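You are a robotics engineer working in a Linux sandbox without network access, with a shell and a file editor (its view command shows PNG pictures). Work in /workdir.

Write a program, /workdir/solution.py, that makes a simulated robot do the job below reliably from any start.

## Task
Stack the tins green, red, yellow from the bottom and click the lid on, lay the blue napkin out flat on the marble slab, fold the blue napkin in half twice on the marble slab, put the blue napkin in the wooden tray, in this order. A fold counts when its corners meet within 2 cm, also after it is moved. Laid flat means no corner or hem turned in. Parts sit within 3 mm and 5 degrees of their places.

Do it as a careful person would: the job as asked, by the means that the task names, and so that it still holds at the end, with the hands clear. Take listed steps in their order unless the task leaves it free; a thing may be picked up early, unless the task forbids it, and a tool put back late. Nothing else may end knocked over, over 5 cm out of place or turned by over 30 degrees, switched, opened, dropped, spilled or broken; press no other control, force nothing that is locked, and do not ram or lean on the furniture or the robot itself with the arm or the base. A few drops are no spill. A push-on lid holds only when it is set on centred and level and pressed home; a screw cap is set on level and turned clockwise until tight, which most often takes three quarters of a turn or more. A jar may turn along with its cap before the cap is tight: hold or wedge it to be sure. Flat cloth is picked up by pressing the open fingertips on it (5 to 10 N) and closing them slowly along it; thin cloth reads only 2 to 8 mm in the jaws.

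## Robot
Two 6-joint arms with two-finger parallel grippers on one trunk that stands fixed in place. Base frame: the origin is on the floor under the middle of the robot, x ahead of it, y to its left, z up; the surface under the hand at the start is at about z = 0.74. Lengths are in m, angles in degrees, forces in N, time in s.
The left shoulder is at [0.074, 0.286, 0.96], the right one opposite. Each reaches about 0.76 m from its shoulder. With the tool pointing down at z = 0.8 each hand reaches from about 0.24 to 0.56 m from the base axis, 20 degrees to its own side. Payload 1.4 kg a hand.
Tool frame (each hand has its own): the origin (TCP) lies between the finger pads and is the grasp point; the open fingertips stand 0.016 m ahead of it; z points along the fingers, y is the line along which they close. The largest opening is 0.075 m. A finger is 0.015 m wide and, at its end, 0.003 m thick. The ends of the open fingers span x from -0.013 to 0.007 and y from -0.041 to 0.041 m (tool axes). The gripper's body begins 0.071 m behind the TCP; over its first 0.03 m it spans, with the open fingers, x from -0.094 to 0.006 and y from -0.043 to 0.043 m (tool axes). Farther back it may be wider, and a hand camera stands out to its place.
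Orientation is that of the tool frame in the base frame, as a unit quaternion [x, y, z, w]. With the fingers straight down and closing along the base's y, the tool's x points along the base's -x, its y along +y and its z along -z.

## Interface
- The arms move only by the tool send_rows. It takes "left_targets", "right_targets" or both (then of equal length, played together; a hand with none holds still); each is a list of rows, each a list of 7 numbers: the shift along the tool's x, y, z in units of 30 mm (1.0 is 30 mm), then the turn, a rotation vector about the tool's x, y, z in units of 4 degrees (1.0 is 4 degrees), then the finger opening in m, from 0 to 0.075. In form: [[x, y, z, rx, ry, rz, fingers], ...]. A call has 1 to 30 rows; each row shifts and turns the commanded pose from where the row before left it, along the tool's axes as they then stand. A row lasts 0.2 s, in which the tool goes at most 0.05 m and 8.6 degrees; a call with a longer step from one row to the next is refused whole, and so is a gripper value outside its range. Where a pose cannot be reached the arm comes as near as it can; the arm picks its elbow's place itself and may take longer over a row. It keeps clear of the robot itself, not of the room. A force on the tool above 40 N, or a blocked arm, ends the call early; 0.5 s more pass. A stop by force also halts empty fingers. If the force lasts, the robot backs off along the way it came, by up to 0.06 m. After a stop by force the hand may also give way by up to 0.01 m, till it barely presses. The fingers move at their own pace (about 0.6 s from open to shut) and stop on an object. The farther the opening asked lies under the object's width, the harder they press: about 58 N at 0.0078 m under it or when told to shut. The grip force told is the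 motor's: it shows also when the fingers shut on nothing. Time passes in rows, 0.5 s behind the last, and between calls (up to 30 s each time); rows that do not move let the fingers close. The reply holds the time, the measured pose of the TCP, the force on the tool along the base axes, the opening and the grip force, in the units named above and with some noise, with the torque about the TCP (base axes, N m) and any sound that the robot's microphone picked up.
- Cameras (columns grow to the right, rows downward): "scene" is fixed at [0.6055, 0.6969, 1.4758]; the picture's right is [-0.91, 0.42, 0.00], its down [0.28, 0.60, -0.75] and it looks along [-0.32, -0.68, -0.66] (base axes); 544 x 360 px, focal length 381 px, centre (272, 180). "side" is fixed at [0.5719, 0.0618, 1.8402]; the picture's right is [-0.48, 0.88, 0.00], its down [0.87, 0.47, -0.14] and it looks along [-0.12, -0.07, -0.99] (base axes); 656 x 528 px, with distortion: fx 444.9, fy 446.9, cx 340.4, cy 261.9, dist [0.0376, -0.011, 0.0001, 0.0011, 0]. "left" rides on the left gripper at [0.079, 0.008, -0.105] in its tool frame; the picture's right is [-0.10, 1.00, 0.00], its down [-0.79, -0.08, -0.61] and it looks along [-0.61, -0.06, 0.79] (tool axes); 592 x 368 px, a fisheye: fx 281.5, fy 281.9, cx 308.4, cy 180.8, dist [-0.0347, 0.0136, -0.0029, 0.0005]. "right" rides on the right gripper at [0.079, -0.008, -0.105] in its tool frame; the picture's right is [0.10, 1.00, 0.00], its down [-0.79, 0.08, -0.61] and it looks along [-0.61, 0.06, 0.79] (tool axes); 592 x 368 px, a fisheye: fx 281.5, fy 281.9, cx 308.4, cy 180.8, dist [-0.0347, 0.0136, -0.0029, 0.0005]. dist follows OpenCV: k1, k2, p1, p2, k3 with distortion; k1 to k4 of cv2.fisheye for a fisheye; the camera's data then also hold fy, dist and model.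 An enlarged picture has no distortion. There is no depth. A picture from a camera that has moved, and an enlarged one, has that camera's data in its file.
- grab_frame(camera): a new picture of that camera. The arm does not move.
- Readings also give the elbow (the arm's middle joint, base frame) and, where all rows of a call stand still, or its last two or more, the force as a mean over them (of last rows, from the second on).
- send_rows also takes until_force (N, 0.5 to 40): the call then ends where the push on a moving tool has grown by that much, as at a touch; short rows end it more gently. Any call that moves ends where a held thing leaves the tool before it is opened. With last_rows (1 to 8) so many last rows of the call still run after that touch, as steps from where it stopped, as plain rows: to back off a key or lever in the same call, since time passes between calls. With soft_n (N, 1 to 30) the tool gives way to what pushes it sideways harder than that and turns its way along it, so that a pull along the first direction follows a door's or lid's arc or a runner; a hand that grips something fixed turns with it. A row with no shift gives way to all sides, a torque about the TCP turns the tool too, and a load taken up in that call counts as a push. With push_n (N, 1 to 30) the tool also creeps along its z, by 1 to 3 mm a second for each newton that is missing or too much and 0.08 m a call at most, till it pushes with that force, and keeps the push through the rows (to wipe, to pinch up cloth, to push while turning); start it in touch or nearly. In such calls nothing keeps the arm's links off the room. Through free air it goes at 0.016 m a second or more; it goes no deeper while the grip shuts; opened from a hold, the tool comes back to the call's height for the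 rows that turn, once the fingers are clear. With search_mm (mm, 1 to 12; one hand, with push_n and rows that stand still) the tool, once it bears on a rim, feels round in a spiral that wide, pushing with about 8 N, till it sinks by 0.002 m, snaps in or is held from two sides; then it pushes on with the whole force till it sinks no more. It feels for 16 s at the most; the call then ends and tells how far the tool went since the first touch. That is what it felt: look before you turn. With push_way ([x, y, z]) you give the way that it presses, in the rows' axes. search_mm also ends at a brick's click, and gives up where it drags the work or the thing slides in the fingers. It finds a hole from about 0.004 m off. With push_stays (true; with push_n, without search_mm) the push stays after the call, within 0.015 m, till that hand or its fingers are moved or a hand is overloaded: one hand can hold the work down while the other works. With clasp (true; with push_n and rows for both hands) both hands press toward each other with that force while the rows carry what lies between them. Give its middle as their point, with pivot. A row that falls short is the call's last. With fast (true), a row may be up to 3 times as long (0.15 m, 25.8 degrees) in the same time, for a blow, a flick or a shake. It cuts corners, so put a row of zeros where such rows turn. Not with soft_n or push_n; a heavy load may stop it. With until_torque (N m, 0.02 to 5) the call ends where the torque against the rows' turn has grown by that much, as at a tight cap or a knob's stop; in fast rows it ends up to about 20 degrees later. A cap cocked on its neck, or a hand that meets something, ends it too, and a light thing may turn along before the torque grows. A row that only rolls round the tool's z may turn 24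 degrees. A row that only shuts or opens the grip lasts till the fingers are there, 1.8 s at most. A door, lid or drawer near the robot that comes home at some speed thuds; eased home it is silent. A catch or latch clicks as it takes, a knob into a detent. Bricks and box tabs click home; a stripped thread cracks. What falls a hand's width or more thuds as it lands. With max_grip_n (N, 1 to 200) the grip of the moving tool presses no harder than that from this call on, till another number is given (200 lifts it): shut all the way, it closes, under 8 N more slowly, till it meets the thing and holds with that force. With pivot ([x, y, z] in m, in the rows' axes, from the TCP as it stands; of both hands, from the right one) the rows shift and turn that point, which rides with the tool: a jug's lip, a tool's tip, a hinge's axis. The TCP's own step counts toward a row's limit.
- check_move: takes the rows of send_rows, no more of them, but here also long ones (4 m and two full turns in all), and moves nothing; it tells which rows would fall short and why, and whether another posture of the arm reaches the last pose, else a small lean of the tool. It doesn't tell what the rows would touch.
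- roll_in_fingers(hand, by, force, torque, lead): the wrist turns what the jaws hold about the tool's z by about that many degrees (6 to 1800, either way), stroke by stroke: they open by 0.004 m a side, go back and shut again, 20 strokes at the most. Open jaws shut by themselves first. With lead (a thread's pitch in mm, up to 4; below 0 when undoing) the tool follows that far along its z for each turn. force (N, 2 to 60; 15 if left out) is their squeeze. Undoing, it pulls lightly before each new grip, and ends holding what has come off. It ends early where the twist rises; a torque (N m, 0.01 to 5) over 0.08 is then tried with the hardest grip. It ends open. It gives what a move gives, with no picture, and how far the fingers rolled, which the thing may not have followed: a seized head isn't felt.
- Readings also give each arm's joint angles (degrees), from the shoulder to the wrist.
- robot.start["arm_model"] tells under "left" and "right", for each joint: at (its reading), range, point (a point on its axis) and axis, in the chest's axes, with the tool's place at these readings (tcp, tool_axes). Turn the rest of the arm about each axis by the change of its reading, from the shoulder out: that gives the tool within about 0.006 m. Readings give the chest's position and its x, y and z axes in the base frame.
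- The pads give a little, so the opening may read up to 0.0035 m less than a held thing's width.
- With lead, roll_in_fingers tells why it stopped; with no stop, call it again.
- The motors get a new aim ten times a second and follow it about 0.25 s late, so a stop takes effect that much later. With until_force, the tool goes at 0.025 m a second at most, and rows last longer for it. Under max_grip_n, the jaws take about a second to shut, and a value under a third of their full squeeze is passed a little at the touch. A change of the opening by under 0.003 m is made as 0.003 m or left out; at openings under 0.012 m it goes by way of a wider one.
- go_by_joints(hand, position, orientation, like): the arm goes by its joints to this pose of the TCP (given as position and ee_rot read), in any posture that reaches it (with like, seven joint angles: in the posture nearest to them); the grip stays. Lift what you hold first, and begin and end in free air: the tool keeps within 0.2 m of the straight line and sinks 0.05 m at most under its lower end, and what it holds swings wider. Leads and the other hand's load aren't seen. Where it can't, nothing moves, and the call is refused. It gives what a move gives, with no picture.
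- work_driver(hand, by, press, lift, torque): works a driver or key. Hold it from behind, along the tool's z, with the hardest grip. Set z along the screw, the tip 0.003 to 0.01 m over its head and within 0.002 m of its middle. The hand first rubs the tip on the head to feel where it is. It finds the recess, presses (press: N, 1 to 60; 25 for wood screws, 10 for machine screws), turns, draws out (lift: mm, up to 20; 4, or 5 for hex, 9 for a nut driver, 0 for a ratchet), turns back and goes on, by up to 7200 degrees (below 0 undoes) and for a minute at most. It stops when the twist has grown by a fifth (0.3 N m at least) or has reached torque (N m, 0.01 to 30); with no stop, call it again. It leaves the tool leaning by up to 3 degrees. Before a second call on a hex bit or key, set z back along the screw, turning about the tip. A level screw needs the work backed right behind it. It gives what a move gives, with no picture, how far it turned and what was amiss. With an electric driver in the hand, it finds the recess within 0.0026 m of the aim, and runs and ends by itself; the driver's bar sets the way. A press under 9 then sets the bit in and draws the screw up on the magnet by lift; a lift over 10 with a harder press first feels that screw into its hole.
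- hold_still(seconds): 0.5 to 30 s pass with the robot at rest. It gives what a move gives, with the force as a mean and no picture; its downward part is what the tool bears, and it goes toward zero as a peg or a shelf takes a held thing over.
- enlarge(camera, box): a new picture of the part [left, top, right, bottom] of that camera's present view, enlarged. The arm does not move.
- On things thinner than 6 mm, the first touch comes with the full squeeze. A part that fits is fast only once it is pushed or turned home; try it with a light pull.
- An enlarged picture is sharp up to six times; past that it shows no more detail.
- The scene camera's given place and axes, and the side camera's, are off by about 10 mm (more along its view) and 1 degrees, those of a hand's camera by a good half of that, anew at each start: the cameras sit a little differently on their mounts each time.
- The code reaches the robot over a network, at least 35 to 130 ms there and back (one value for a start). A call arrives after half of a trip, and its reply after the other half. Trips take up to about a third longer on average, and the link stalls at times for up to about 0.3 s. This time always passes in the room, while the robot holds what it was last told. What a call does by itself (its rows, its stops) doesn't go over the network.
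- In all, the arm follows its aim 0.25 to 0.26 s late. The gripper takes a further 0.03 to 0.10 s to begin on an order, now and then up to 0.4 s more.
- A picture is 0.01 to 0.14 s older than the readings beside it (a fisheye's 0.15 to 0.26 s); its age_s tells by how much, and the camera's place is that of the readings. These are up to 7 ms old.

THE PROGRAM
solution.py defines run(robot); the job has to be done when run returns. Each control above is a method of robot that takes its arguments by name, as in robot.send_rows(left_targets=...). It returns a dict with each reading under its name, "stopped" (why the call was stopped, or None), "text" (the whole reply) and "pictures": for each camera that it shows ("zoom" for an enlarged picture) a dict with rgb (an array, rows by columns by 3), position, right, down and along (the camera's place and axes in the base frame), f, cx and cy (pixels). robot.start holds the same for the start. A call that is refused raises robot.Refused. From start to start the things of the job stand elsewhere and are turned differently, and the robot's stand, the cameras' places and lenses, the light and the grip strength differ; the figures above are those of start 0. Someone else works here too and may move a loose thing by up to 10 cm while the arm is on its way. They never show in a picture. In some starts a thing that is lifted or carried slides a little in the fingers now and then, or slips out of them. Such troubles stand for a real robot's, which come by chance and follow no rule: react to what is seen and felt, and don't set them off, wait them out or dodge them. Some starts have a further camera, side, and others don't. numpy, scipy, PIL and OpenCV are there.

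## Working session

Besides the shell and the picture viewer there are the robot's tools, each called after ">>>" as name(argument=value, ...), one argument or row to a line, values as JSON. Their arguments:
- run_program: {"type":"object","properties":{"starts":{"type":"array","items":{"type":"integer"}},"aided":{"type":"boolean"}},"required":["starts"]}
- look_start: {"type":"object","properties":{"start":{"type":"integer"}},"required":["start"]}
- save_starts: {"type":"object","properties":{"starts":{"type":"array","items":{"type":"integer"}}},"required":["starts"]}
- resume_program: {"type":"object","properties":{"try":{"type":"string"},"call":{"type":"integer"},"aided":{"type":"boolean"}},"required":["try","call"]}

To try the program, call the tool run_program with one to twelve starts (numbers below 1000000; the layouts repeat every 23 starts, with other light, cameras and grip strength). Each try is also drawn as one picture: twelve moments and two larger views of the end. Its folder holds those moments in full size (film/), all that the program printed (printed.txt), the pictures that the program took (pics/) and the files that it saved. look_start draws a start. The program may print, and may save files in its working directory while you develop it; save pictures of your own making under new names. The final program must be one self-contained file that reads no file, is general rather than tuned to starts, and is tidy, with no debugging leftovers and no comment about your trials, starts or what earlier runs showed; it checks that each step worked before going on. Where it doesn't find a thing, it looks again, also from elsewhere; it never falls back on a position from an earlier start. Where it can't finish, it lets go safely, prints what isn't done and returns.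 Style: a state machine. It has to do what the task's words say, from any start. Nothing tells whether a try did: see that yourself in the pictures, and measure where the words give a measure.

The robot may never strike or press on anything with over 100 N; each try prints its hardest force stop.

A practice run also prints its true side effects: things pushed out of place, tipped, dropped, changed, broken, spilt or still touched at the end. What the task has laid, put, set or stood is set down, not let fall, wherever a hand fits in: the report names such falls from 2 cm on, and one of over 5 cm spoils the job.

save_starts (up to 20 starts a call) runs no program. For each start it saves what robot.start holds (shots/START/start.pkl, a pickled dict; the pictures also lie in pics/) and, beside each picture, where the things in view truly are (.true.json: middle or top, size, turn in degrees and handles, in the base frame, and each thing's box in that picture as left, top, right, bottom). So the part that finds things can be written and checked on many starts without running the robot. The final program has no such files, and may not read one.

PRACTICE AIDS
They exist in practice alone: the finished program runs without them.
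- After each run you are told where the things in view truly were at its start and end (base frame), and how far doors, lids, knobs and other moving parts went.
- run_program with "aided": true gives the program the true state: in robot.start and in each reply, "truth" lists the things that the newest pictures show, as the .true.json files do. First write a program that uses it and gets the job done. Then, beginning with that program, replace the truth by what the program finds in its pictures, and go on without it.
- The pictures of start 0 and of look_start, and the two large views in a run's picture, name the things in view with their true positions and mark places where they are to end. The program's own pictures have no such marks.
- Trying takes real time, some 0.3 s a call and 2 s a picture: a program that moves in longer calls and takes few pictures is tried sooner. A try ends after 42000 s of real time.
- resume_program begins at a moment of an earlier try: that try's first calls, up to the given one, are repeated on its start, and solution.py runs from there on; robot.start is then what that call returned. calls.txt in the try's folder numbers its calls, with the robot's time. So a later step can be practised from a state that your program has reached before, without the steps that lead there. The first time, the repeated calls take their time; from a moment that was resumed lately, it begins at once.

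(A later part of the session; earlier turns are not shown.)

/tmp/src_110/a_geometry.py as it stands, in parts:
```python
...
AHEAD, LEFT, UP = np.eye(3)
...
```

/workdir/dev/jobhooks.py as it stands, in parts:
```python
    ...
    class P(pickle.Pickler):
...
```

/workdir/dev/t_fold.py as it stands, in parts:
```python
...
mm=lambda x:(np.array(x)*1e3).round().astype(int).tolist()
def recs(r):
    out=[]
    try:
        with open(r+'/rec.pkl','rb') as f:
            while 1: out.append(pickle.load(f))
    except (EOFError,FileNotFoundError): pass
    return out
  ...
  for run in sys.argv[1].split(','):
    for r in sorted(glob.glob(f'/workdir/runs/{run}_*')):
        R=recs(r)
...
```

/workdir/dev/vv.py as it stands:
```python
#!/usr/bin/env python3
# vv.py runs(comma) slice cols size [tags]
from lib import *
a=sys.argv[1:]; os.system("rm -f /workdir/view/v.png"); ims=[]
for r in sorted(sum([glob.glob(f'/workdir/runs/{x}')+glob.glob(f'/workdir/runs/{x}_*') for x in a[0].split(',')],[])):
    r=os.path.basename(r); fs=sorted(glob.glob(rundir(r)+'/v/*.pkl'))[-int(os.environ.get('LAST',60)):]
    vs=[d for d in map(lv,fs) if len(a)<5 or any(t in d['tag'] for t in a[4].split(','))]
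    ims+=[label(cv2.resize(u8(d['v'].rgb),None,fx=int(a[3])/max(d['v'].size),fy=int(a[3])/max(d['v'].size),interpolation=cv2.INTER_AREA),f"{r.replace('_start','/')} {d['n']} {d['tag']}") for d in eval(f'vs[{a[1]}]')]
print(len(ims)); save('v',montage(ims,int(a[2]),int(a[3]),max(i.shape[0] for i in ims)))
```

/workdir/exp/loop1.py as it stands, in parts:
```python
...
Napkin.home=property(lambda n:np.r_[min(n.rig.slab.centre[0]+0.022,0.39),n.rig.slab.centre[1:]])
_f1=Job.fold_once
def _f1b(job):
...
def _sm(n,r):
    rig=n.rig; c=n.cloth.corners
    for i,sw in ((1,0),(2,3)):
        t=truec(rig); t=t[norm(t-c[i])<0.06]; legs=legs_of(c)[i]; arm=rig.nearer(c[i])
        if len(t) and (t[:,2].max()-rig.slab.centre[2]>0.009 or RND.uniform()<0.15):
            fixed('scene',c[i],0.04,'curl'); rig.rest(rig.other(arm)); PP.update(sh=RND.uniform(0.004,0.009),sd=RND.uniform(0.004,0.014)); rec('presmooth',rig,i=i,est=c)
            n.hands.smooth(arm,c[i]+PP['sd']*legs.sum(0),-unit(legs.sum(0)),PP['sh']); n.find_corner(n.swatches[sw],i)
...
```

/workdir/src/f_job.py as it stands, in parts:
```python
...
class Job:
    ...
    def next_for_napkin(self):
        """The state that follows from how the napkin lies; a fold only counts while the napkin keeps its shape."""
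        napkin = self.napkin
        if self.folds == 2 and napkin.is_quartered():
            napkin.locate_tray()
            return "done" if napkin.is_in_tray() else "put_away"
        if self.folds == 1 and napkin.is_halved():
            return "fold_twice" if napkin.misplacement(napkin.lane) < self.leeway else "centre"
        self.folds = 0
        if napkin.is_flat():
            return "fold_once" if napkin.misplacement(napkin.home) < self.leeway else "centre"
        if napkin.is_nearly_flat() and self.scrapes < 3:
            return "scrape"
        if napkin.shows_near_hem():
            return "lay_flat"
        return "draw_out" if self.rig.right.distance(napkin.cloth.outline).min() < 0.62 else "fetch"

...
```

```bash
cd /workdir/dev && cat > t_f1.py <<'EOF'
from t_fold import *
rows=[]
for run in sys.argv[1].split(','):
  for r in sorted(glob.glob(f'/workdir/runs/{run}_*')):
    R=recs(r); k=0
    for j,(a,p,l,b) in enumerate(zip(R,R[1:],R[2:],R[3:])):
        if (a['tag'],p['tag'],l['tag'],b['tag'])!=('before','pinched','landed','after') or a['state']!='fold_once': continue
        t=a['true']; idx=cdist(a['est'],t).argmin(1); P=a['pp']; k+=1
        s=f"{os.path.basename(r)[9:]:>2} #{k} n{a['n']} pre{P['pre']:.1f} adv{P['adv']:.2f} d{P['depth']*1e3:.0f} pull{P['pull']*1e3:2.0f} h{P['high']*1e3:2.0f} in{P['inset']*1e3:.0f} w{P['widen']*1e3:.0f}"
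        for h,T,B,sg in (('right',idx[0],idx[1],-1),('left',idx[3],idx[2],1)):
            inw=a['bites'][h][1]; F=np.array([inw,sg*np.cross(UP,inw),UP]).T
            e=lambda d:mm((d['true'][T]-d['true'][B])@F)
            s+=f" |{h[0]} Bpin{mm((p['true'][B]-t[B])@F)[0]} Bend{mm((b['true'][B]-t[B])@F)[0]} land{e(l)} END{e(b)}"
            rows.append((k,*e(b)))
        for u,v in zip(R[j+4:j+14],R[j+5:j+15]):
            if u['tag']=='before': break
            if u['tag']=='presmooth':
                T,B=(idx[0],idx[1]) if u['i']==1 else (idx[3],idx[2]); s+=f" sm{u['i']}({u['pp']['sh']*1e3:.0f},{u['pp']['sd']*1e3:.0f}){mm((v['true'][T]-v['true'][B])*[1,(-1)**u['i'],1])}"
        print(s.replace(', ',','))
EOF
python3 t_f1.py 119
```

```text
 1 #1 n367 pre1.4 adv0.55 d28 pull 3 h 1 in25 w5 |r Bpin-2 Bend6 land[-48,0,11] END[-17,2,11] |l Bpin-1 Bend-1 land[-38,4,12] END[-6,4,9] sm1(8,8)[-15,1,9] sm2(6,10)[-5,4,9]
 1 #2 n540 pre0.2 adv0.52 d28 pull19 h 3 in14 w2 |r Bpin-7 Bend1 land[-21,9,27] END[-7,12,5] |l Bpin-15 Bend-3 land[-11,-21,18] END[8,-25,18] sm2(9,9)[9,-25,18]
 1 #3 n741 pre0.4 adv0.60 d22 pull17 h-2 in25 w5 |r Bpin-19 Bend7 land[-34,-19,12] END[1,-17,18] |l Bpin-10 Bend21 land[-38,3,12] END[-3,0,15] sm1(5,9)[9,-13,14] sm2(9,4)[4,0,10]
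 1 #4 n888 pre1.7 adv0.49 d22 pull 9 h 0 in14 w2 |r Bpin-2 Bend12 land[-29,-1,13] END[-13,-3,15] |l Bpin0 Bend-2 land[-17,-7,28] END[17,-11,0] sm1(8,7)[-16,-1,15] sm2(7,11)[17,-9,0]
 1 #5 n1012 pre1.1 adv0.48 d28 pull 4 h-3 in25 w3 |r Bpin-2 Bend29 land[-41,-5,10] END[-26,-15,16] |l Bpin-4 Bend-7 land[-20,-9,26] END[6,-6,6] sm1(8,13)[-17,-7,16]
21 #1 n518 pre1.5 adv0.47 d22 pull17 h-2 in25 w3 |r Bpin-4 Bend10 land[-25,6,8] END[7,8,9] |l Bpin-1 Bend4 land[-15,-22,18] END[16,-13,17] sm1(6,5)[8,7,8] sm2(5,12)[23,-11,11]
21 #2 n638 pre0.4 adv0.64 d22 pull14 h 0 in14 w5 |r Bpin-4 Bend18 land[-23,0,13] END[-3,9,2] |l Bpin-4 Bend-9 land[-9,-15,22] END[27,-16,0]
21 #3 n710 pre1.5 adv0.55 d28 pull10 h-0 in14 w2 |r Bpin-5 Bend12 land[-25,4,0] END[1,6,11] |l Bpin-6 Bend-9 land[-13,-15,14] END[14,-10,13] sm1(7,9)[1,7,11] sm2(8,10)[24,-9,11]
21 #4 n858 pre0.1 adv0.54 d28 pull15 h 2 in14 w2 |r Bpin-4 Bend1 land[-13,3,7] END[7,6,9] |l Bpin-4 Bend2 land[-16,-11,15] END[14,-10,13] sm1(4,8)[6,7,9] sm2(4,6)[19,-10,12]
21 #5 n1034 pre1.0 adv0.47 d28 pull 1 h 1 in25 w4 |r Bpin-6 Bend-4 land[-29,3,9] END[-6,7,10] |l Bpin-4 Bend-1 land[-35,-3,12] END[-2,-4,14] sm1(6,9)[-6,7,10] sm2(6,6)[-2,-4,13]
22 #1 n433 pre2.4 adv0.57 d28 pull20 h-0 in25 w0 |r Bpin-1 Bend30 land[-41,-2,16] END[-5,3,13] |l Bpin2 Bend15 land[-32,-21,24] END[1,-17,7] sm1(7,7)[-5,4,7] sm2(7,11)[2,-16,4]
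27 #1 n365 pre1.4 adv0.62 d28 pull 4 h-1 in25 w4 |r Bpin-5 Bend3 land[-32,2,13] END[-1,1,12] |l Bpin1 Bend1 land[-28,-7,11] END[-5,-6,13] sm1(7,8)[0,1,11] sm2(8,4)[-2,-6,12]
27 #2 n478 pre1.5 adv0.62 d28 pull21 h-1 in14 w5 |r Bpin-3 Bend-1 land[-10,5,17] END[18,4,10] |l Bpin-2 Bend2 land[-12,-3,14] END[16,-2,12] sm1(7,4)[17,5,10] sm2(5,13)[17,-2,12]
27 #3 n663 pre1.7 adv0.50 d22 pull10 h-0 in25 w4 |r Bpin-4 Bend0 land[-17,6,13] END[12,2,11] |l Bpin-2 Bend-2 land[-16,2,16] END[13,1,11] sm1(9,14)[10,2,12] sm2(5,5)[15,1,10]
27 #4 n1121 pre0.5 adv0.45 d28 pull10 h 2 in25 w1 |r Bpin-9 Bend-4 land[-39,-14,23] END[7,-17,26] |l Bpin-3 Bend2 land[-13,6,25] END[15,0,5] sm1(6,5)[4,-7,21] sm2(4,14)[15,-1,2]
27 #5 n1244 pre2.4 adv0.46 d28 pull21 h 1 in14 w5 |r Bpin1 Bend51 land[-33,-14,18] END[-6,-2,22] |l Bpin-2 Bend-1 land[-12,2,21] END[14,-2,15] sm1(8,9)[8,0,14] sm2(8,7)[13,-2,15]
 3 #1 n297 pre1.8 adv0.54 d28 pull 4 h 1 in25 w4 |r Bpin-20 Bend-17 land[-32,-29,14] END[24,-12,6] |l Bpin7 Bend6 land[-31,5,10] END[-16,5,10] sm1(7,7)[26,-12,2] sm2(4,10)[-7,5,8]
 3 #2 n519 pre0.0 adv0.57 d28 pull 7 h-1 in14 w1 |r Bpin-6 Bend-3 land[-26,-18,34] END[1,-4,1] |l Bpin0 Bend3 land[-29,-4,8] END[-8,-7,10] sm1(9,10)[1,-3,0] sm2(7,11)[-7,-6,10]
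 3 #3 n656 pre0.5 adv0.46 d28 pull20 h 0 in14 w5 |r Bpin-24 Bend0 land[-12,-16,15] END[12,-19,11] |l Bpin-2 Bend12 land[-26,8,17] END[-1,7,9] sm1(6,9)[13,-17,10] sm2(6,6)[-1,7,9]
 3 #4 n797 pre1.7 adv0.53 d28 pull 2 h 0 in25 w3 |r Bpin-4 Bend-1 land[-28,-20,15] END[-5,-16,15] |l Bpin-3 Bend-5 land[-32,2,13] END[1,0,8] sm1(5,4)[-3,-11,14] sm2(9,11)[0,1,8]
 3 #5 n887 pre0.2 adv0.55 d28 pull18 h-1 in25 w3 |r Bpin-5 Bend13 land[-37,-16,13] END[-4,-14,18] |l Bpin-3 Bend7 land[-31,-1,13] END[3,0,4] sm1(9,9)[-3,-11,15]
 3 #6 n983 pre1.1 adv0.53 d28 pull 3 h-2 in25 w2 |r Bpin-3 Bend27 land[-49,-12,6] END[-22,-17,19] |l Bpin-7 Bend-1 land[-27,-3,8] END[2,-1,10] sm1(5,11)[-7,-9,18] sm2(6,10)[4,0,8]
 3 #7 n1090 pre0.4 adv0.64 d22 pull 5 h-1 in14 w1 |r Bpin-15 Bend-11 land[-24,-17,6] END[17,-16,13] |l Bpin-7 Bend7 land[-37,-1,17] END[6,2,0] sm1(5,9)[16,-17,12]
 3 #8 n1176 pre0.3 adv0.61 d22 pull 3 h-3 in25 w4 |r Bpin-4 Bend-4 land[-39,-13,9] END[-12,-17,20] |l Bpin-7 Bend7 land[-32,1,14] END[2,-2,3] sm1(9,7)[-6,-10,16]
32 #1 n459 pre0.9 adv0.63 d28 pull20 h-2 in14 w3 |r Bpin-1 Bend23 land[-16,19,3] END[-3,11,9] |l Bpin-4 Bend0 land[-10,-5,9] END[0,-8,13] sm1(8,8)[-3,11,9] sm2(7,11)[11,-8,12]
32 #2 n585 pre0.9 adv0.65 d28 pull 2 h-1 in25 w4 |r Bpin-15 Bend1 land[-9,-2,7] END[3,-2,9] |l Bpin-7 Bend9 land[-34,-14,13] END[-39,-11,10] sm1(7,13)[1,-1,10] sm2(4,10)[-42,-3,15]
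32 #3 n983 pre2.4 adv0.59 d22 pull15 h 1 in25 w5 |r Bpin1 Bend24 land[-20,-5,8] END[6,0,12] |l Bpin-1 Bend-4 land[-1,-3,11] END[23,-8,10] sm1(9,11)[4,2,11] sm2(5,4)[41,-17,0]
 4 #1 n399 pre1.0 adv0.56 d28 pull21 h-1 in25 w6 |r Bpin-3 Bend18 land[-39,8,10] END[-16,9,14] |l Bpin-2 Bend21 land[-29,-9,16] END[13,-8,9] sm1(8,13)[-17,10,14]
 4 #2 n514 pre0.8 adv0.47 d28 pull19 h 1 in25 w4 |r Bpin-3 Bend10 land[-21,3,13] END[13,-2,3] |l Bpin-1 Bend16 land[-28,0,12] END[2,-3,13] sm2(4,10)[11,-7,12]
 4 #3 n657 pre2.4 adv0.48 d22 pull12 h-2 in14 w6 |r Bpin1 Bend2 land[-25,-3,11] END[19,-8,1] |l Bpin-1 Bend20 land[-27,7,8] END[7,3,9]
 4 #4 n776 pre0.9 adv0.65 d28 pull 1 h-1 in25 w2 |r Bpin-4 Bend19 land[-47,3,2] END[-10,-2,15] |l Bpin6 Bend1 land[-34,-9,10] END[-2,-5,11] sm1(5,11)[-10,1,17] sm2(8,7)[0,-6,8]
 6 #1 n360 pre2.2 adv0.49 d22 pull 6 h 2 in14 w3 |r Bpin-1 Bend-2 land[-20,-2,8] END[-10,-3,4] |l Bpin-5 Bend-2 land[-24,-25,14] END[-16,-22,9] sm2(5,8)[-5,-13,10]
 6 #2 n453 pre2.1 adv0.54 d28 pull 4 h-0 in25 w3 |r Bpin-26 Bend3 land[-30,-24,13] END[28,-35,8] |l Bpin0 Bend6 land[-23,4,29] END[9,11,6] sm1(7,5)[27,-34,4] sm2(8,12)[8,11,6]
 6 #3 n750 pre1.5 adv0.56 d28 pull 7 h-3 in25 w0 |r Bpin-5 Bend26 land[-50,-5,20] END[0,-10,14] |l Bpin-7 Bend20 land[-22,21,2] END[-9,15,17] sm1(6,14)[12,-7,3] sm2(9,11)[-4,15,9]
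 6 #4 n852 pre2.3 adv0.48 d28 pull13 h 1 in25 w1 |r Bpin-2 Bend18 land[-27,-7,21] END[-21,11,1] |l Bpin-11 Bend-6 land[-21,3,10] END[12,0,10] sm2(6,7)[12,-1,9]
 6 #5 n981 pre0.6 adv0.59 d22 pull21 h 1 in14 w5 |r Bpin0 Bend16 land[-22,-8,21] END[-8,-1,8] |l Bpin-3 Bend27 land[-21,11,14] END[3,2,10] sm1(7,11)[-9,1,4] sm2(4,7)[3,2,6]
 9 #1 n468 pre2.2 adv0.55 d22 pull 6 h-1 in14 w1 |r Bpin3 Bend30 land[-22,9,-1] END[-7,9,10] |l Bpin-1 Bend8 land[-11,-22,17] END[11,-16,4] sm1(5,8)[-5,8,8] sm2(9,13)[9,-14,2]
 9 #2 n912 pre0.7 adv0.45 d22 pull15 h-2 in14 w2 |r Bpin-7 Bend39 land[-19,-4,-5] END[-18,-4,-9] |l Bpin-11 Bend2 land[-12,-11,9] END[-2,-14,17] sm1(5,9)[-23,-3,4] sm2(7,14)[10,-14,15]
```

```bash
cd /workdir/dev && LAST=400 ./vv.py 119 :1 4 470 "scene fold_once"
```

```text
bash: ./vv.py: Permission denied
```

View /workdir/view/v.png

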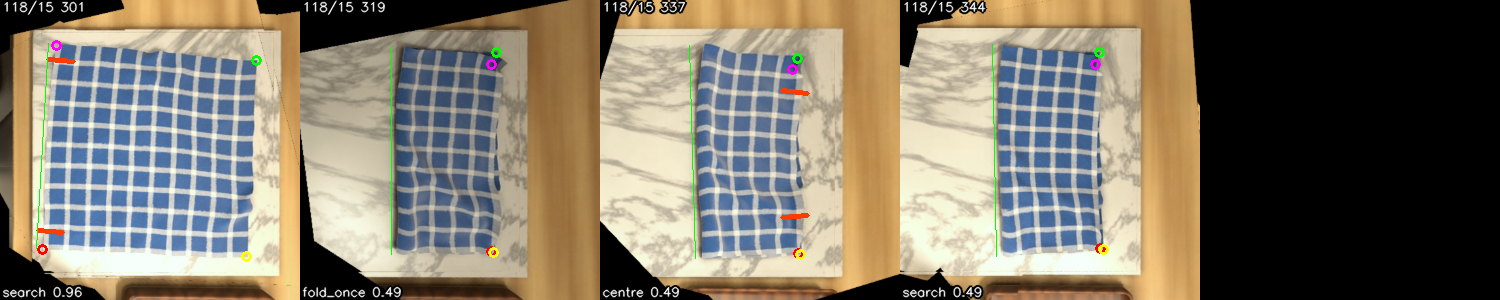

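```bash
cd /workdir/dev && chmod +x *.py && LAST=400 ./vv.py 119 :1 3 600 "scene fold_once"
```

```text
9
```

View /workdir/view/v.png

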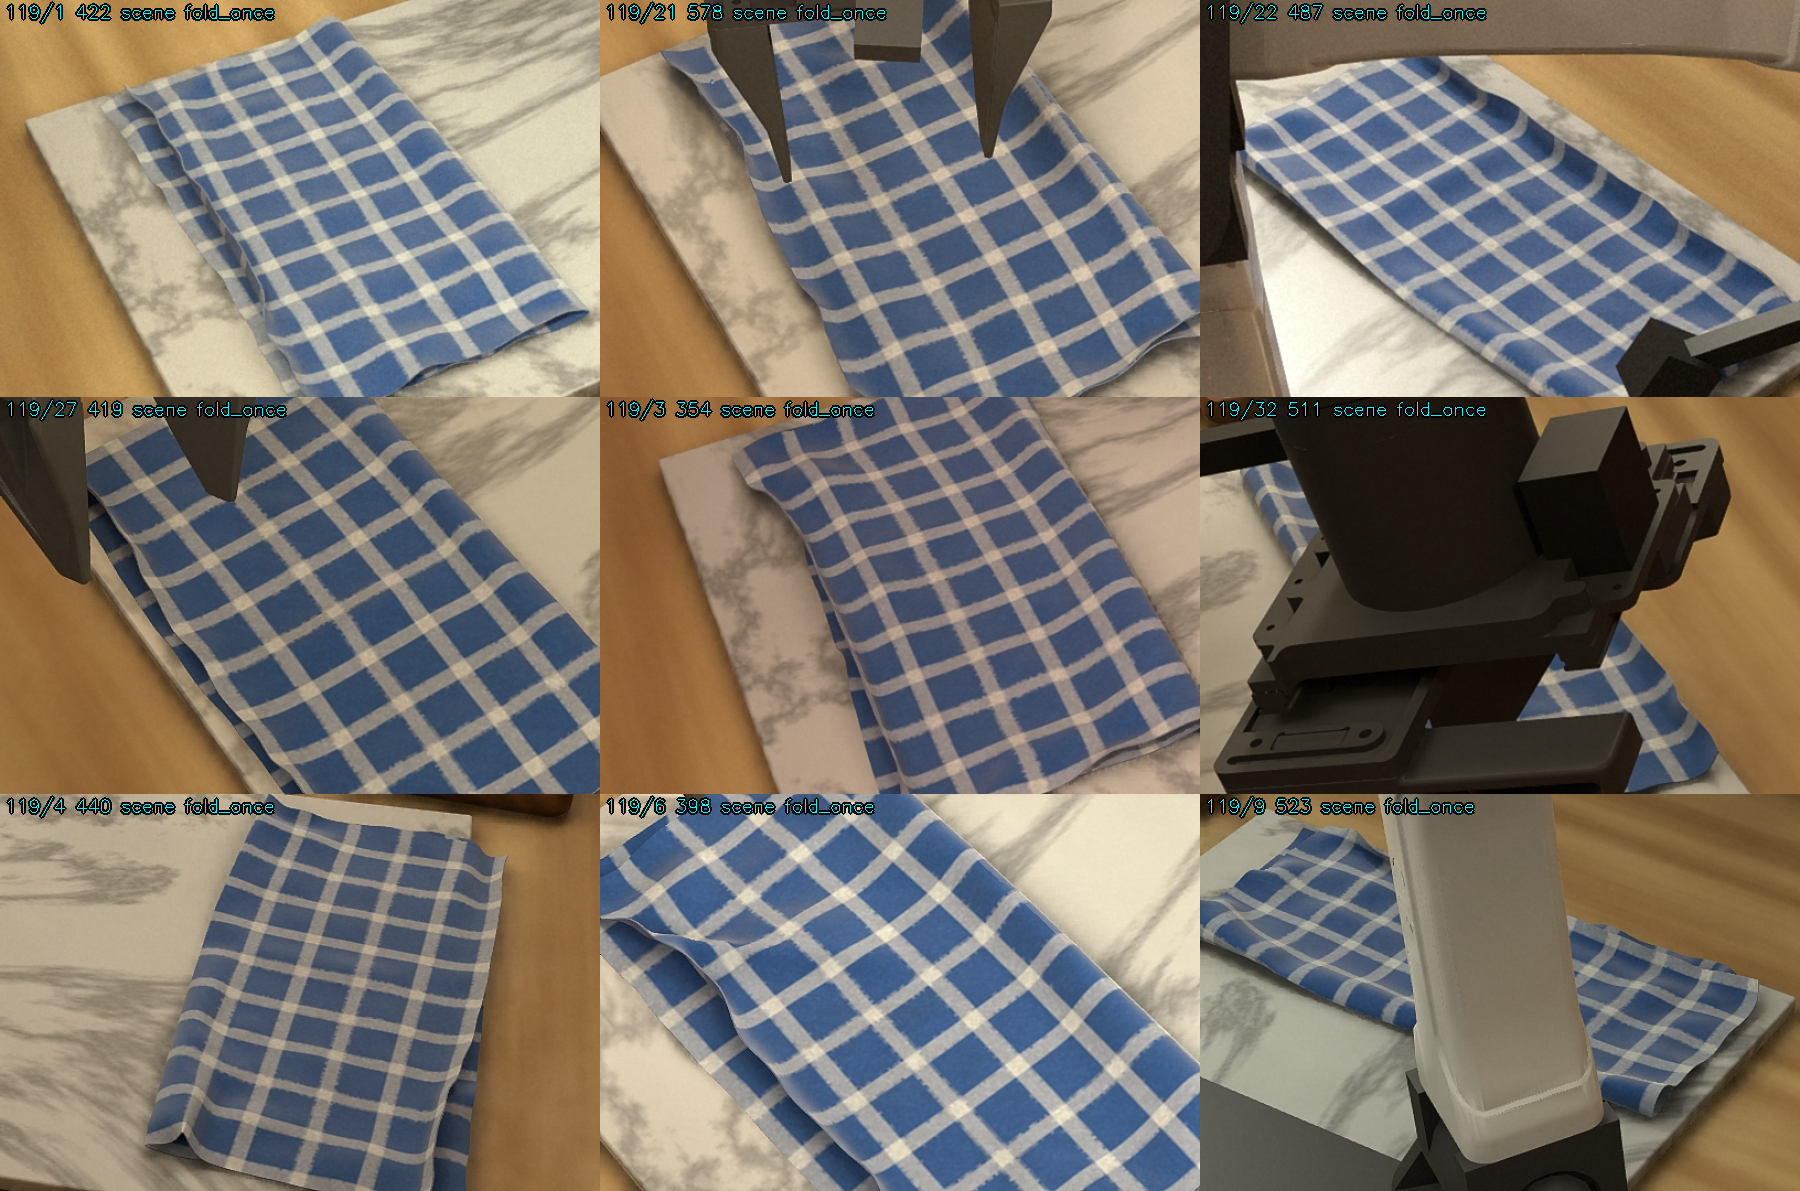

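```bash
cd /workdir/dev && cat > t_f1b.py <<'EOF'
from t_fold import *
rows=[]
for run in sys.argv[1].split(','):
  for r in sorted(glob.glob(f'/workdir/runs/{run}_*')):
    R=recs(r); k=0
    for j,(a,p,l,b) in enumerate(zip(R,R[1:],R[2:],R[3:])):
        if (a['tag'],p['tag'],l['tag'],b['tag'])!=('before','pinched','landed','after') or a['state']!='fold_once': continue
        t=a['true']; idx=cdist(a['est'],t).argmin(1); P=a['pp']; k+=1
        s=f"{os.path.basename(r)[9:]:>2}#{k} c{idx[0]} p{P['pull']*1e3:2.0f} h{P['high']*1e3:2.0f}"
        for h,i,jj,sg in (('right',0,1,-1),('left',3,2,1)):
            T,B=idx[i],idx[jj]; inw=a['bites'][h][1]; F=np.array([inw,np.cross(UP,inw),UP]).T
            q=lambda v:(v@F*1e3).round()
            d=dict(tip=q(p['tips'][h][:3,3]-a['bites'][h][0]-P['depth']*inw),Bp=q(p['true'][B]-t[B]),Bl=q(l['true'][B]-p['true'][B]),Br=q(b['true'][B]-l['true'][B]),T=q(b['true'][T]-t[B]-P['pull']*inw),ln=q(l['tips'][h][:3,3]-a['routes'][h][-1][:3,3]))
            s+=f" |{h[0]} j{p['jaws'][h]*1e3:.1f} "+' '.join(f"{n}{v[:3 if n=='ln' else 2].astype(int).tolist()}" for n,v in d.items())
            rows.append((k,sg,P,d))
        if k<=2: print(s.replace(', ',','))
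names=['pre','adv','depth','pull','high','inset','widen']
X=np.array([[r[2][n] for n in names]+[r[1]] for r in rows]); X=(X-X.mean(0))/np.ptp(X,axis=0); X=np.c_[np.ones(len(X)),X]
print(' '*8,['mean']+names+['side'])
for n in rows[0][3]:
    for c in range(3 if n in('T','ln') else 2):
        y=np.array([r[3][n][c]*(r[1] if c==1 else 1) for r in rows]); w=np.linalg.lstsq(X,y,rcond=None)[0]; print(f'{n:4}{"xyz"[c]}',w.round(1),'res',(y-X@w).std().round(1))
EOF
python3 t_f1b.py 119
```

```text
 1#1 c3 p 3 h 1 |r j2.4 tip[1,4] Bp[-2,-3] Bl[7,2] Br[1,-2] T[-14,-4] ln[0,2,3] |l j1.9 tip[6,-2] Bp[-1,0] Bl[1,-1] Br[-1,1] T[-10,4] ln[-2,-1,-1]
 1#2 c0 p19 h 3 |r j2.2 tip[-9,2] Bp[-7,10] Bl[9,-1] Br[-1,0] T[-25,-3] ln[0,0,1] |l j2.2 tip[-4,4] Bp[-15,10] Bl[12,0] Br[0,2] T[-13,-13] ln[-1,1,2]
21#1 c2 p17 h-2 |r j2.3 tip[0,5] Bp[-4,1] Bl[15,3] Br[-1,0] T[0,-4] ln[1,2,3] |l j1.9 tip[5,0] Bp[-1,1] Bl[5,3] Br[0,0] T[3,-9] ln[-3,-1,6]
21#2 c2 p14 h 0 |r j1.9 tip[-2,6] Bp[-4,2] Bl[15,2] Br[7,-3] T[1,-8] ln[1,3,2] |l j1.9 tip[1,3] Bp[-4,2] Bl[-4,1] Br[-1,-2] T[4,-15] ln[-3,-2,4]
22#1 c2 p20 h-0 |r j1.7 tip[12,6] Bp[-1,-1] Bl[30,0] Br[1,-3] T[5,-7] ln[3,-1,-1] |l j1.7 tip[12,-1] Bp[2,0] Bl[14,1] Br[-1,0] T[-5,-16] ln[-1,0,4]
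27#1 c0 p 4 h-1 |r j1.8 tip[6,3] Bp[-5,-4] Bl[8,1] Br[0,-1] T[-2,-5] ln[-1,0,2] |l j2.4 tip[6,5] Bp[1,-3] Bl[1,0] Br[-1,1] T[-8,-8] ln[0,-1,2]
27#2 c0 p21 h-1 |r j2.1 tip[9,-1] Bp[-3,-2] Bl[3,1] Br[-1,-2] T[-4,-7] ln[-1,0,2] |l j1.8 tip[11,-3] Bp[-2,0] Bl[4,0] Br[0,0] T[-3,-2] ln[2,0,3]
 3#1 c3 p 4 h 1 |r j2.3 tip[2,1] Bp[-20,-22] Bl[4,0] Br[-1,1] T[2,-9] ln[-1,3,3] |l j2.0 tip[9,2] Bp[7,-21] Bl[-1,0] Br[0,0] T[-14,-16] ln[-2,-1,1]
 3#2 c3 p 7 h-1 |r j3.1 tip[-9,1] Bp[-6,-2] Bl[4,0] Br[-1,-1] T[-9,1] ln[0,2,3] |l j3.1 tip[1,6] Bp[0,-3] Bl[4,-3] Br[-1,1] T[-11,-11] ln[-2,1,2]
32#1 c2 p20 h-2 |r j2.4 tip[6,5] Bp[-1,1] Bl[17,0] Br[7,-7] T[1,-17] ln[1,1,4] |l j2.4 tip[3,8] Bp[-4,-1] Bl[0,1] Br[4,4] T[-20,-4] ln[-1,3,2]
32#2 c2 p 2 h-1 |r j2.0 tip[0,6] Bp[-15,-7] Bl[6,-1] Br[10,-1] T[1,-7] ln[0,2,6] |l j4.0 tip[5,7] Bp[-7,-7] Bl[11,0] Br[5,1] T[-32,-18] ln[0,-2,3]
 4#1 c0 p21 h-1 |r j1.8 tip[3,4] Bp[-3,0] Bl[17,0] Br[4,-2] T[-19,-11] ln[-6,3,3] |l j3.3 tip[3,6] Bp[-2,1] Bl[22,1] Br[1,-1] T[13,-7] ln[-1,-2,2]
 4#2 c0 p19 h 1 |r j1.9 tip[-1,2] Bp[-3,-2] Bl[6,0] Br[7,-4] T[4,-5] ln[-5,2,4] |l j2.0 tip[6,5] Bp[-1,-1] Bl[17,-2] Br[0,2] T[-1,-4] ln[-2,-1,2]
 6#1 c2 p 6 h 2 |r j1.7 tip[12,7] Bp[-1,2] Bl[1,-1] Br[-2,2] T[-18,6] ln[-1,1,3] |l j1.5 tip[7,-1] Bp[-5,3] Bl[9,-2] Br[-6,5] T[-23,-16] ln[0,-2,2]
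 6#2 c3 p 4 h-0 |r j2.0 tip[11,8] Bp[-26,-16] Bl[26,2] Br[3,0] T[26,21] ln[-1,0,3] |l j2.2 tip[9,-3] Bp[0,-16] Bl[1,0] Br[6,6] T[11,1] ln[-1,-4,5]
 9#1 c0 p 6 h-1 |r j1.9 tip[11,6] Bp[3,1] Bl[19,4] Br[8,-4] T[17,-7] ln[4,-2,4] |l j1.9 tip[6,5] Bp[-1,-1] Bl[-2,0] Br[11,4] T[13,-13] ln[1,-2,1]
 9#2 c1 p15 h-2 |r j2.2 tip[-6,4] Bp[-7,3] Bl[25,1] Br[21,0] T[5,7] ln[2,2,4] |l j2.2 tip[-4,7] Bp[-11,2] Bl[12,4] Br[1,5] T[-15,-3] ln[1,-1,1]
         ['mean', 'pre', 'adv', 'depth', 'pull', 'high', 'inset', 'widen', 'side']
tip x [ 2.3 17.   7.   1.2  1.4  0.8  0.5  0.   2.5] res 2.5
tip y [-1.1 -4.8 -0.   0.1 -0.6 -1.  -1.1  2.5  5.8] res 3.4
Bp  x [-4.5  5.9  1.7 -0.   1.1 -0.  -0.4  0.   2.5] res 5.4
Bp  y [ 0.2 -0.3 -0.3  0.2  0.1  0.4  0.2  0.5 -3.9] res 5.7
Bl  x [ 9.8 -1.3  0.2 -1.8 13.6 -7.7  3.8 -4.  -6.9] res 7.5
Bl  y [-0.7  0.1  0.2  0.   1.4  1.6 -0.   0.2  0.3] res 2.5
Br  x [ 2.2  1.9 -1.8  1.8  0.2 -7.2 -1.6 -0.5 -1.7] res 5.2
Br  y [ 1.4  0.1  0.9 -0.4  0.2 -1.1  0.2 -1.9 -0. ] res 2.3
T   x [-2.1 10.8  1.6 -3.2  2.5 -8.6  0.9 -2.9 -1.2] res 10.1
T   y [-3.2  3.   3.   1.9  4.9  2.3  0.3  1.5 -4.7] res 8.4
T   z [ 8.2 -2.7 -0.6  0.7  1.   0.8  3.2  0.4 -0.2] res 6.4
ln  x [-0.4  0.4 -0.4 -0.2 -0.1  0.4 -0.5 -1.1 -0.4] res 2.2
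ln  y [-1.9  0.6  1.1  0.8  1.1  1.4 -0.1 -2.2  1.3] res 2.5
ln  z [ 3.   1.3 -1.9  0.   2.   0.4  0.5  1.1 -0.9] res 2.4
```

```bash
cd /workdir/dev && cat > /tmp/t1.py <<'EOF'
import sys; sys.path.insert(0,'/workdir/dev')
from n import *
mm=lambda x:(np.array(x)*1e3).round().astype(int).tolist()
out={}
for d in recs('119'):
    if d['who']=='lay_flat' and d['open']>0.8:
        s=d['slab']['centre']; t=d['true']-[min(s[0]+0.022,0.39)-0.155,s[1],s[2]]; t=t[np.argsort(t[:,0])[:2]]; t=t[np.argsort(t[:,1])]-[[0,-0.155,0],[0,0.155,0]]
        out.setdefault(d['name'],[]).append(mm(t))
for k,v in out.items(): print(k,str(v[:5]).replace(' ',''))
EOF
python3 /tmp/t1.py; ./n.py 119_start41,119_start22,119_start18 8 240 lay_flat,scrape 0 800
```

```text
119/1 [[[4,20,1],[25,13,1]],[[14,9,4],[12,-16,1]],[[11,17,1],[6,-26,18]]]
119/18 [[[-4,29,18],[44,3,1]],[[18,9,8],[24,-8,13]],[[8,2,2],[25,-5,13]]]
119/21 [[[8,-4,1],[-14,-9,1]],[[29,4,1],[1,-9,1]],[[15,-21,1],[18,-25,1]],[[0,3,1],[14,-2,3]]]
119/22 [[[7,2,4],[12,-9,10]],[[8,6,8],[11,-35,1]],[[-5,6,11],[5,-28,1]],[[3,6,1],[19,-38,1]]]
119/27 [[[2,13,1],[9,9,1]],[[8,-8,1],[11,-3,1]],[[33,61,8],[18,-20,1]],[[15,50,1],[17,-18,1]],[[3,34,1],[4,-2,3]]]
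119/3 [[[9,3,3],[4,-6,1]],[[3,-4,1],[12,-13,5]]]
119/32 [[[16,15,13],[54,-40,1]],[[6,12,1],[27,3,1]],[[28,-15,1],[17,-17,0]],[[35,20,3],[16,3,10]],[[24,9,0],[6,-8,3]]]
119/4 [[[-1,-6,1],[7,-1,5]],[[12,-4,1],[10,-12,1]],[[-3,-2,4],[7,-3,3]]]
119/41 [[[-2,35,1],[-3,5,1]],[[16,12,1],[9,-19,1]],[[25,25,1],[8,-9,1]],[[17,4,1],[7,-26,1]],[[9,11,15],[5,-26,1]]]
119/6 [[[26,53,1],[14,-24,1]],[[37,8,1],[3,-6,3]],[[25,20,17],[14,-14,1]],[[27,15,1],[4,-6,7]],[[20,1,8],[6,-13,7]]]
119/9 [[[7,22,1],[19,1,17]],[[11,9,1],[19,-20,2]],[[28,7,3],[14,-26,7]],[[33,4,11],[15,-26,5]]]
42
```

View /workdir/view/v.png

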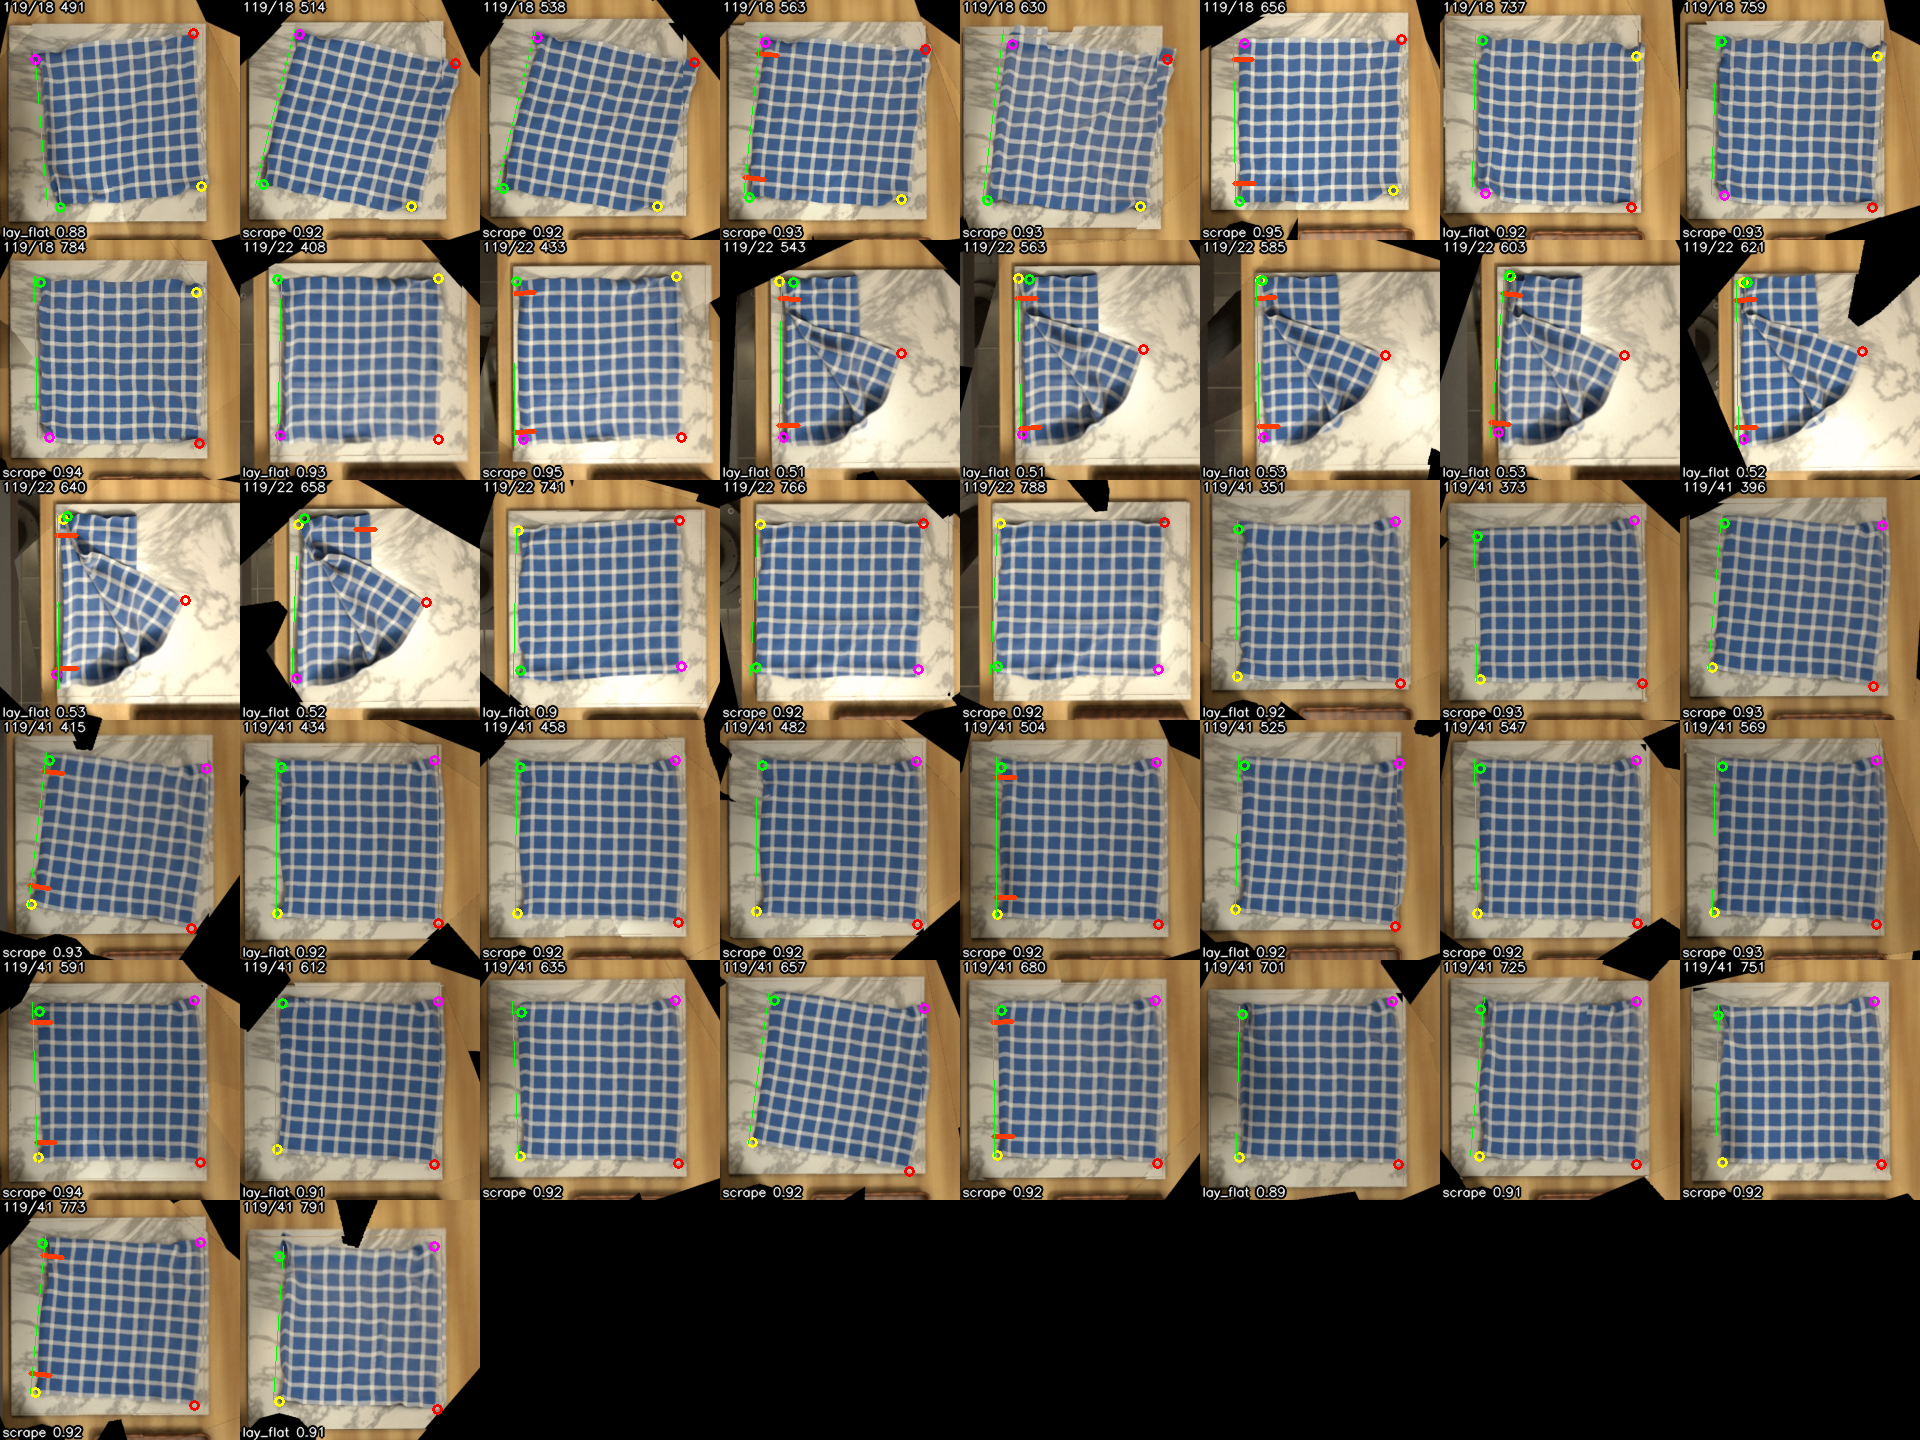

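```bash
cd /workdir/dev && cat lib.py dry2.py | cut -c1-220; ls ../runs | grep -v start15 | tr '\n' ' ' | cut -c1-1500
```

```text
import sys,glob,pickle,os
sys.path.insert(0,'/workdir/dev')
from mont import *
for _f in sorted(glob.glob('/workdir/src/*.py')): exec(compile(open(_f).read(),_f,'exec'))
np.set_printoptions(precision=4, suppress=True, linewidth=180)
def lv(f):
    d=pickle.load(open(f,'rb')); v=View.__new__(View); v.__dict__=d['view']; v.rgb=v.rgb.astype(np.float32); d['v']=v; v.__dict__.setdefault('glare',225)
    if 'slab' in d: d['slab']=Square(**d['slab'])
    return d
def rundir(r): return sorted(glob.glob(f'/workdir/runs/{r}')+glob.glob(f'/workdir/runs/{r}_*'))[0]
def views(r,lo=0,hi=99999): return [lv(f) for f in sorted(glob.glob(rundir(r)+'/v/*.pkl')) if lo<=int(os.path.basename(f)[:4])<=hi]
def u8(a): return np.ascontiguousarray(np.clip(a,0,255).astype(np.uint8))
def ck(run,n=None):
    class U(pickle.Unpickler):
        def persistent_load(s,name): return globals()[name]
    fs=sorted(glob.glob(rundir(run)+'/ck/*.pkl'))
    return U(open(fs[-1] if n is None else f'{rundir(run)}/ck/{n:04d}.pkl','rb')).load()
import json
def things(s): 
    T={}
    for f in glob.glob(f'/workdir/shots/{s}/pics/*.true.json'): T.update({t['name']:t for t in json.load(open(f))['things']})
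    return T
class FakeRobot:
    def __init__(s,n): s.start=load(n)
def fake(n):
    rig=Rig(FakeRobot(n)); T=things(n); rig.slab=Square(np.array(T['marble slab']['top']),0.0,SLAB_SIDE)
    g=np.array(T['green tiffin tin']['centre']); rig.posts['lid']=(at_height(g,0.871),0.045); rig.posts['knob']=(at_height(g,0.888),0.013)
    return rig,T
from dry import *
ClothHands.plan_carry=ClothHands.plan_carry.__closure__[0].cell_contents
def desc(p): return f"{np.degrees(bearing(-level(p[:3, 0]))):.0f}/{np.degrees(np.arcsin(-p[2,0])):.0f}/{np.degrees(np.arcsin(p[2,1])):.0f}"
_c=ClothHands.carry; _s=ClothHands.slide
def carry(h,ways,twist=0,lean=0,pace=0.03):
    r,c=h.plan_carry({a:a.pose for a in ways},ways,twist,lean)
    print(f'c{c:.1f}',end=' ')
    if 'v' in sys.argv[1]:
        for a in r: print(a.name[0],*[desc(p) for p in [a.pose,*r[a][::-4][::-1]]],end=' ')
    _c(h,ways,twist,lean,pace)
def slide(h,*a):
    _s(h,*a); arm=min(h.rig.arms,key=lambda a:a.tip[2]); print('slid',arm.name[0],desc(arm.pose),end=' ')
ClothHands.carry=carry; ClothHands.slide=slide
Rig.snapshot=lambda *a:None; Swatch.find=lambda s,v,g,*a:(g,0.9)
_r=ClothHands.lay_hem
def ra(h,w,o): print('x',[round(a.tip[0],2).item() for a in w],[desc(a.pose) for a in w],end=' '); _r(h,w,o)
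ClothHands.lay_hem=ra
for s in map(int,sys.argv[2:]):
    rig,T=fake(s); n=Napkin(rig); print(s,rig.slab.centre[:2].round(2),end=' '); n.miss=lambda *a:0; n.swatches=[0]*4
    if '1' in sys.argv[1]: setc(n,n.home,rect(.31,.31)); do('f1',n.fold_once,rect(0.155,0.31))
    if '2' in sys.argv[1]: [rig.rest(a) for a in rig.arms]; setc(n,n.lane,rect(.151,.31)); print("lane",(n.lane-n.home)[0].round(2),end=""); do('f2',n.fold_twice,rect(0.155,0.155))
    n.tray=Square(at_height(T.get('wooden tray',dict(centre=rig.slab.centre+[0.15,0.32,0]))['centre'],0.762),0.05,TRAY_SIDE)
    if '3' in sys.argv[1]: setc(n,n.lane-0.077*LEFT,rect(.155,.155)); do('put',n.put_away,rect(0.155,0.155))
    print(flush=True)
003_start0 004_start1 004_start13 004_start16 005_start1 006_start1 007_start1 008_start1 009_start1 009_start2 009_start6 010_start17 010_start7 011_start1 011_start17 011_start7 012_start0 012_start10 012_start13 012_start17 012_start2 012_start20 012_start4 012_start7 013_start0 013_start11 013_start13 013_start16 013_start20 013_start4 014_start1 014_start7 015_start1 015_start11 015_start17 015_start20 015_start4 015_start7 016_start1 017_start1 018_start1 019_start1 020_start1 021_start1 022_start1 023_start1 024_start1 025_start1 026_start1 027_start1 028_start1 029_start1 030_start1 031_start1 032_start1 032_start11 032_start17 032_start20 032_start4 032_start7 033_start1 033_start11 033_start17 033_start20 033_start4 033_start7 034_start1 035_start1 035_start11 035_start17 035_start20 035_start4 035_start7 036_start7 037_start7 038_start7 039_start7 040_start7 041_start7 042_start7 043_start7 044_start7 045_start7 046_start7 047_start7 048_start7 049_start7 050_start7 051_start12 051_start18 051_start3 051_start5 051_start8 051_start9 052_start12 053_start3 054_start14 054_start16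 054_start19 054_start7 054_start9 111_start21 111_start23 111_start27 111_start28 111_start30 111_start32 111_start33 111_start34 111_start36 111_start39 111_start40 111_start41 119_start1 119_start18 119_start2 119_start21 119_start22 119_start27 119_start3 119_start32 119_start4 119_start41 119_start6 119_start9 
```

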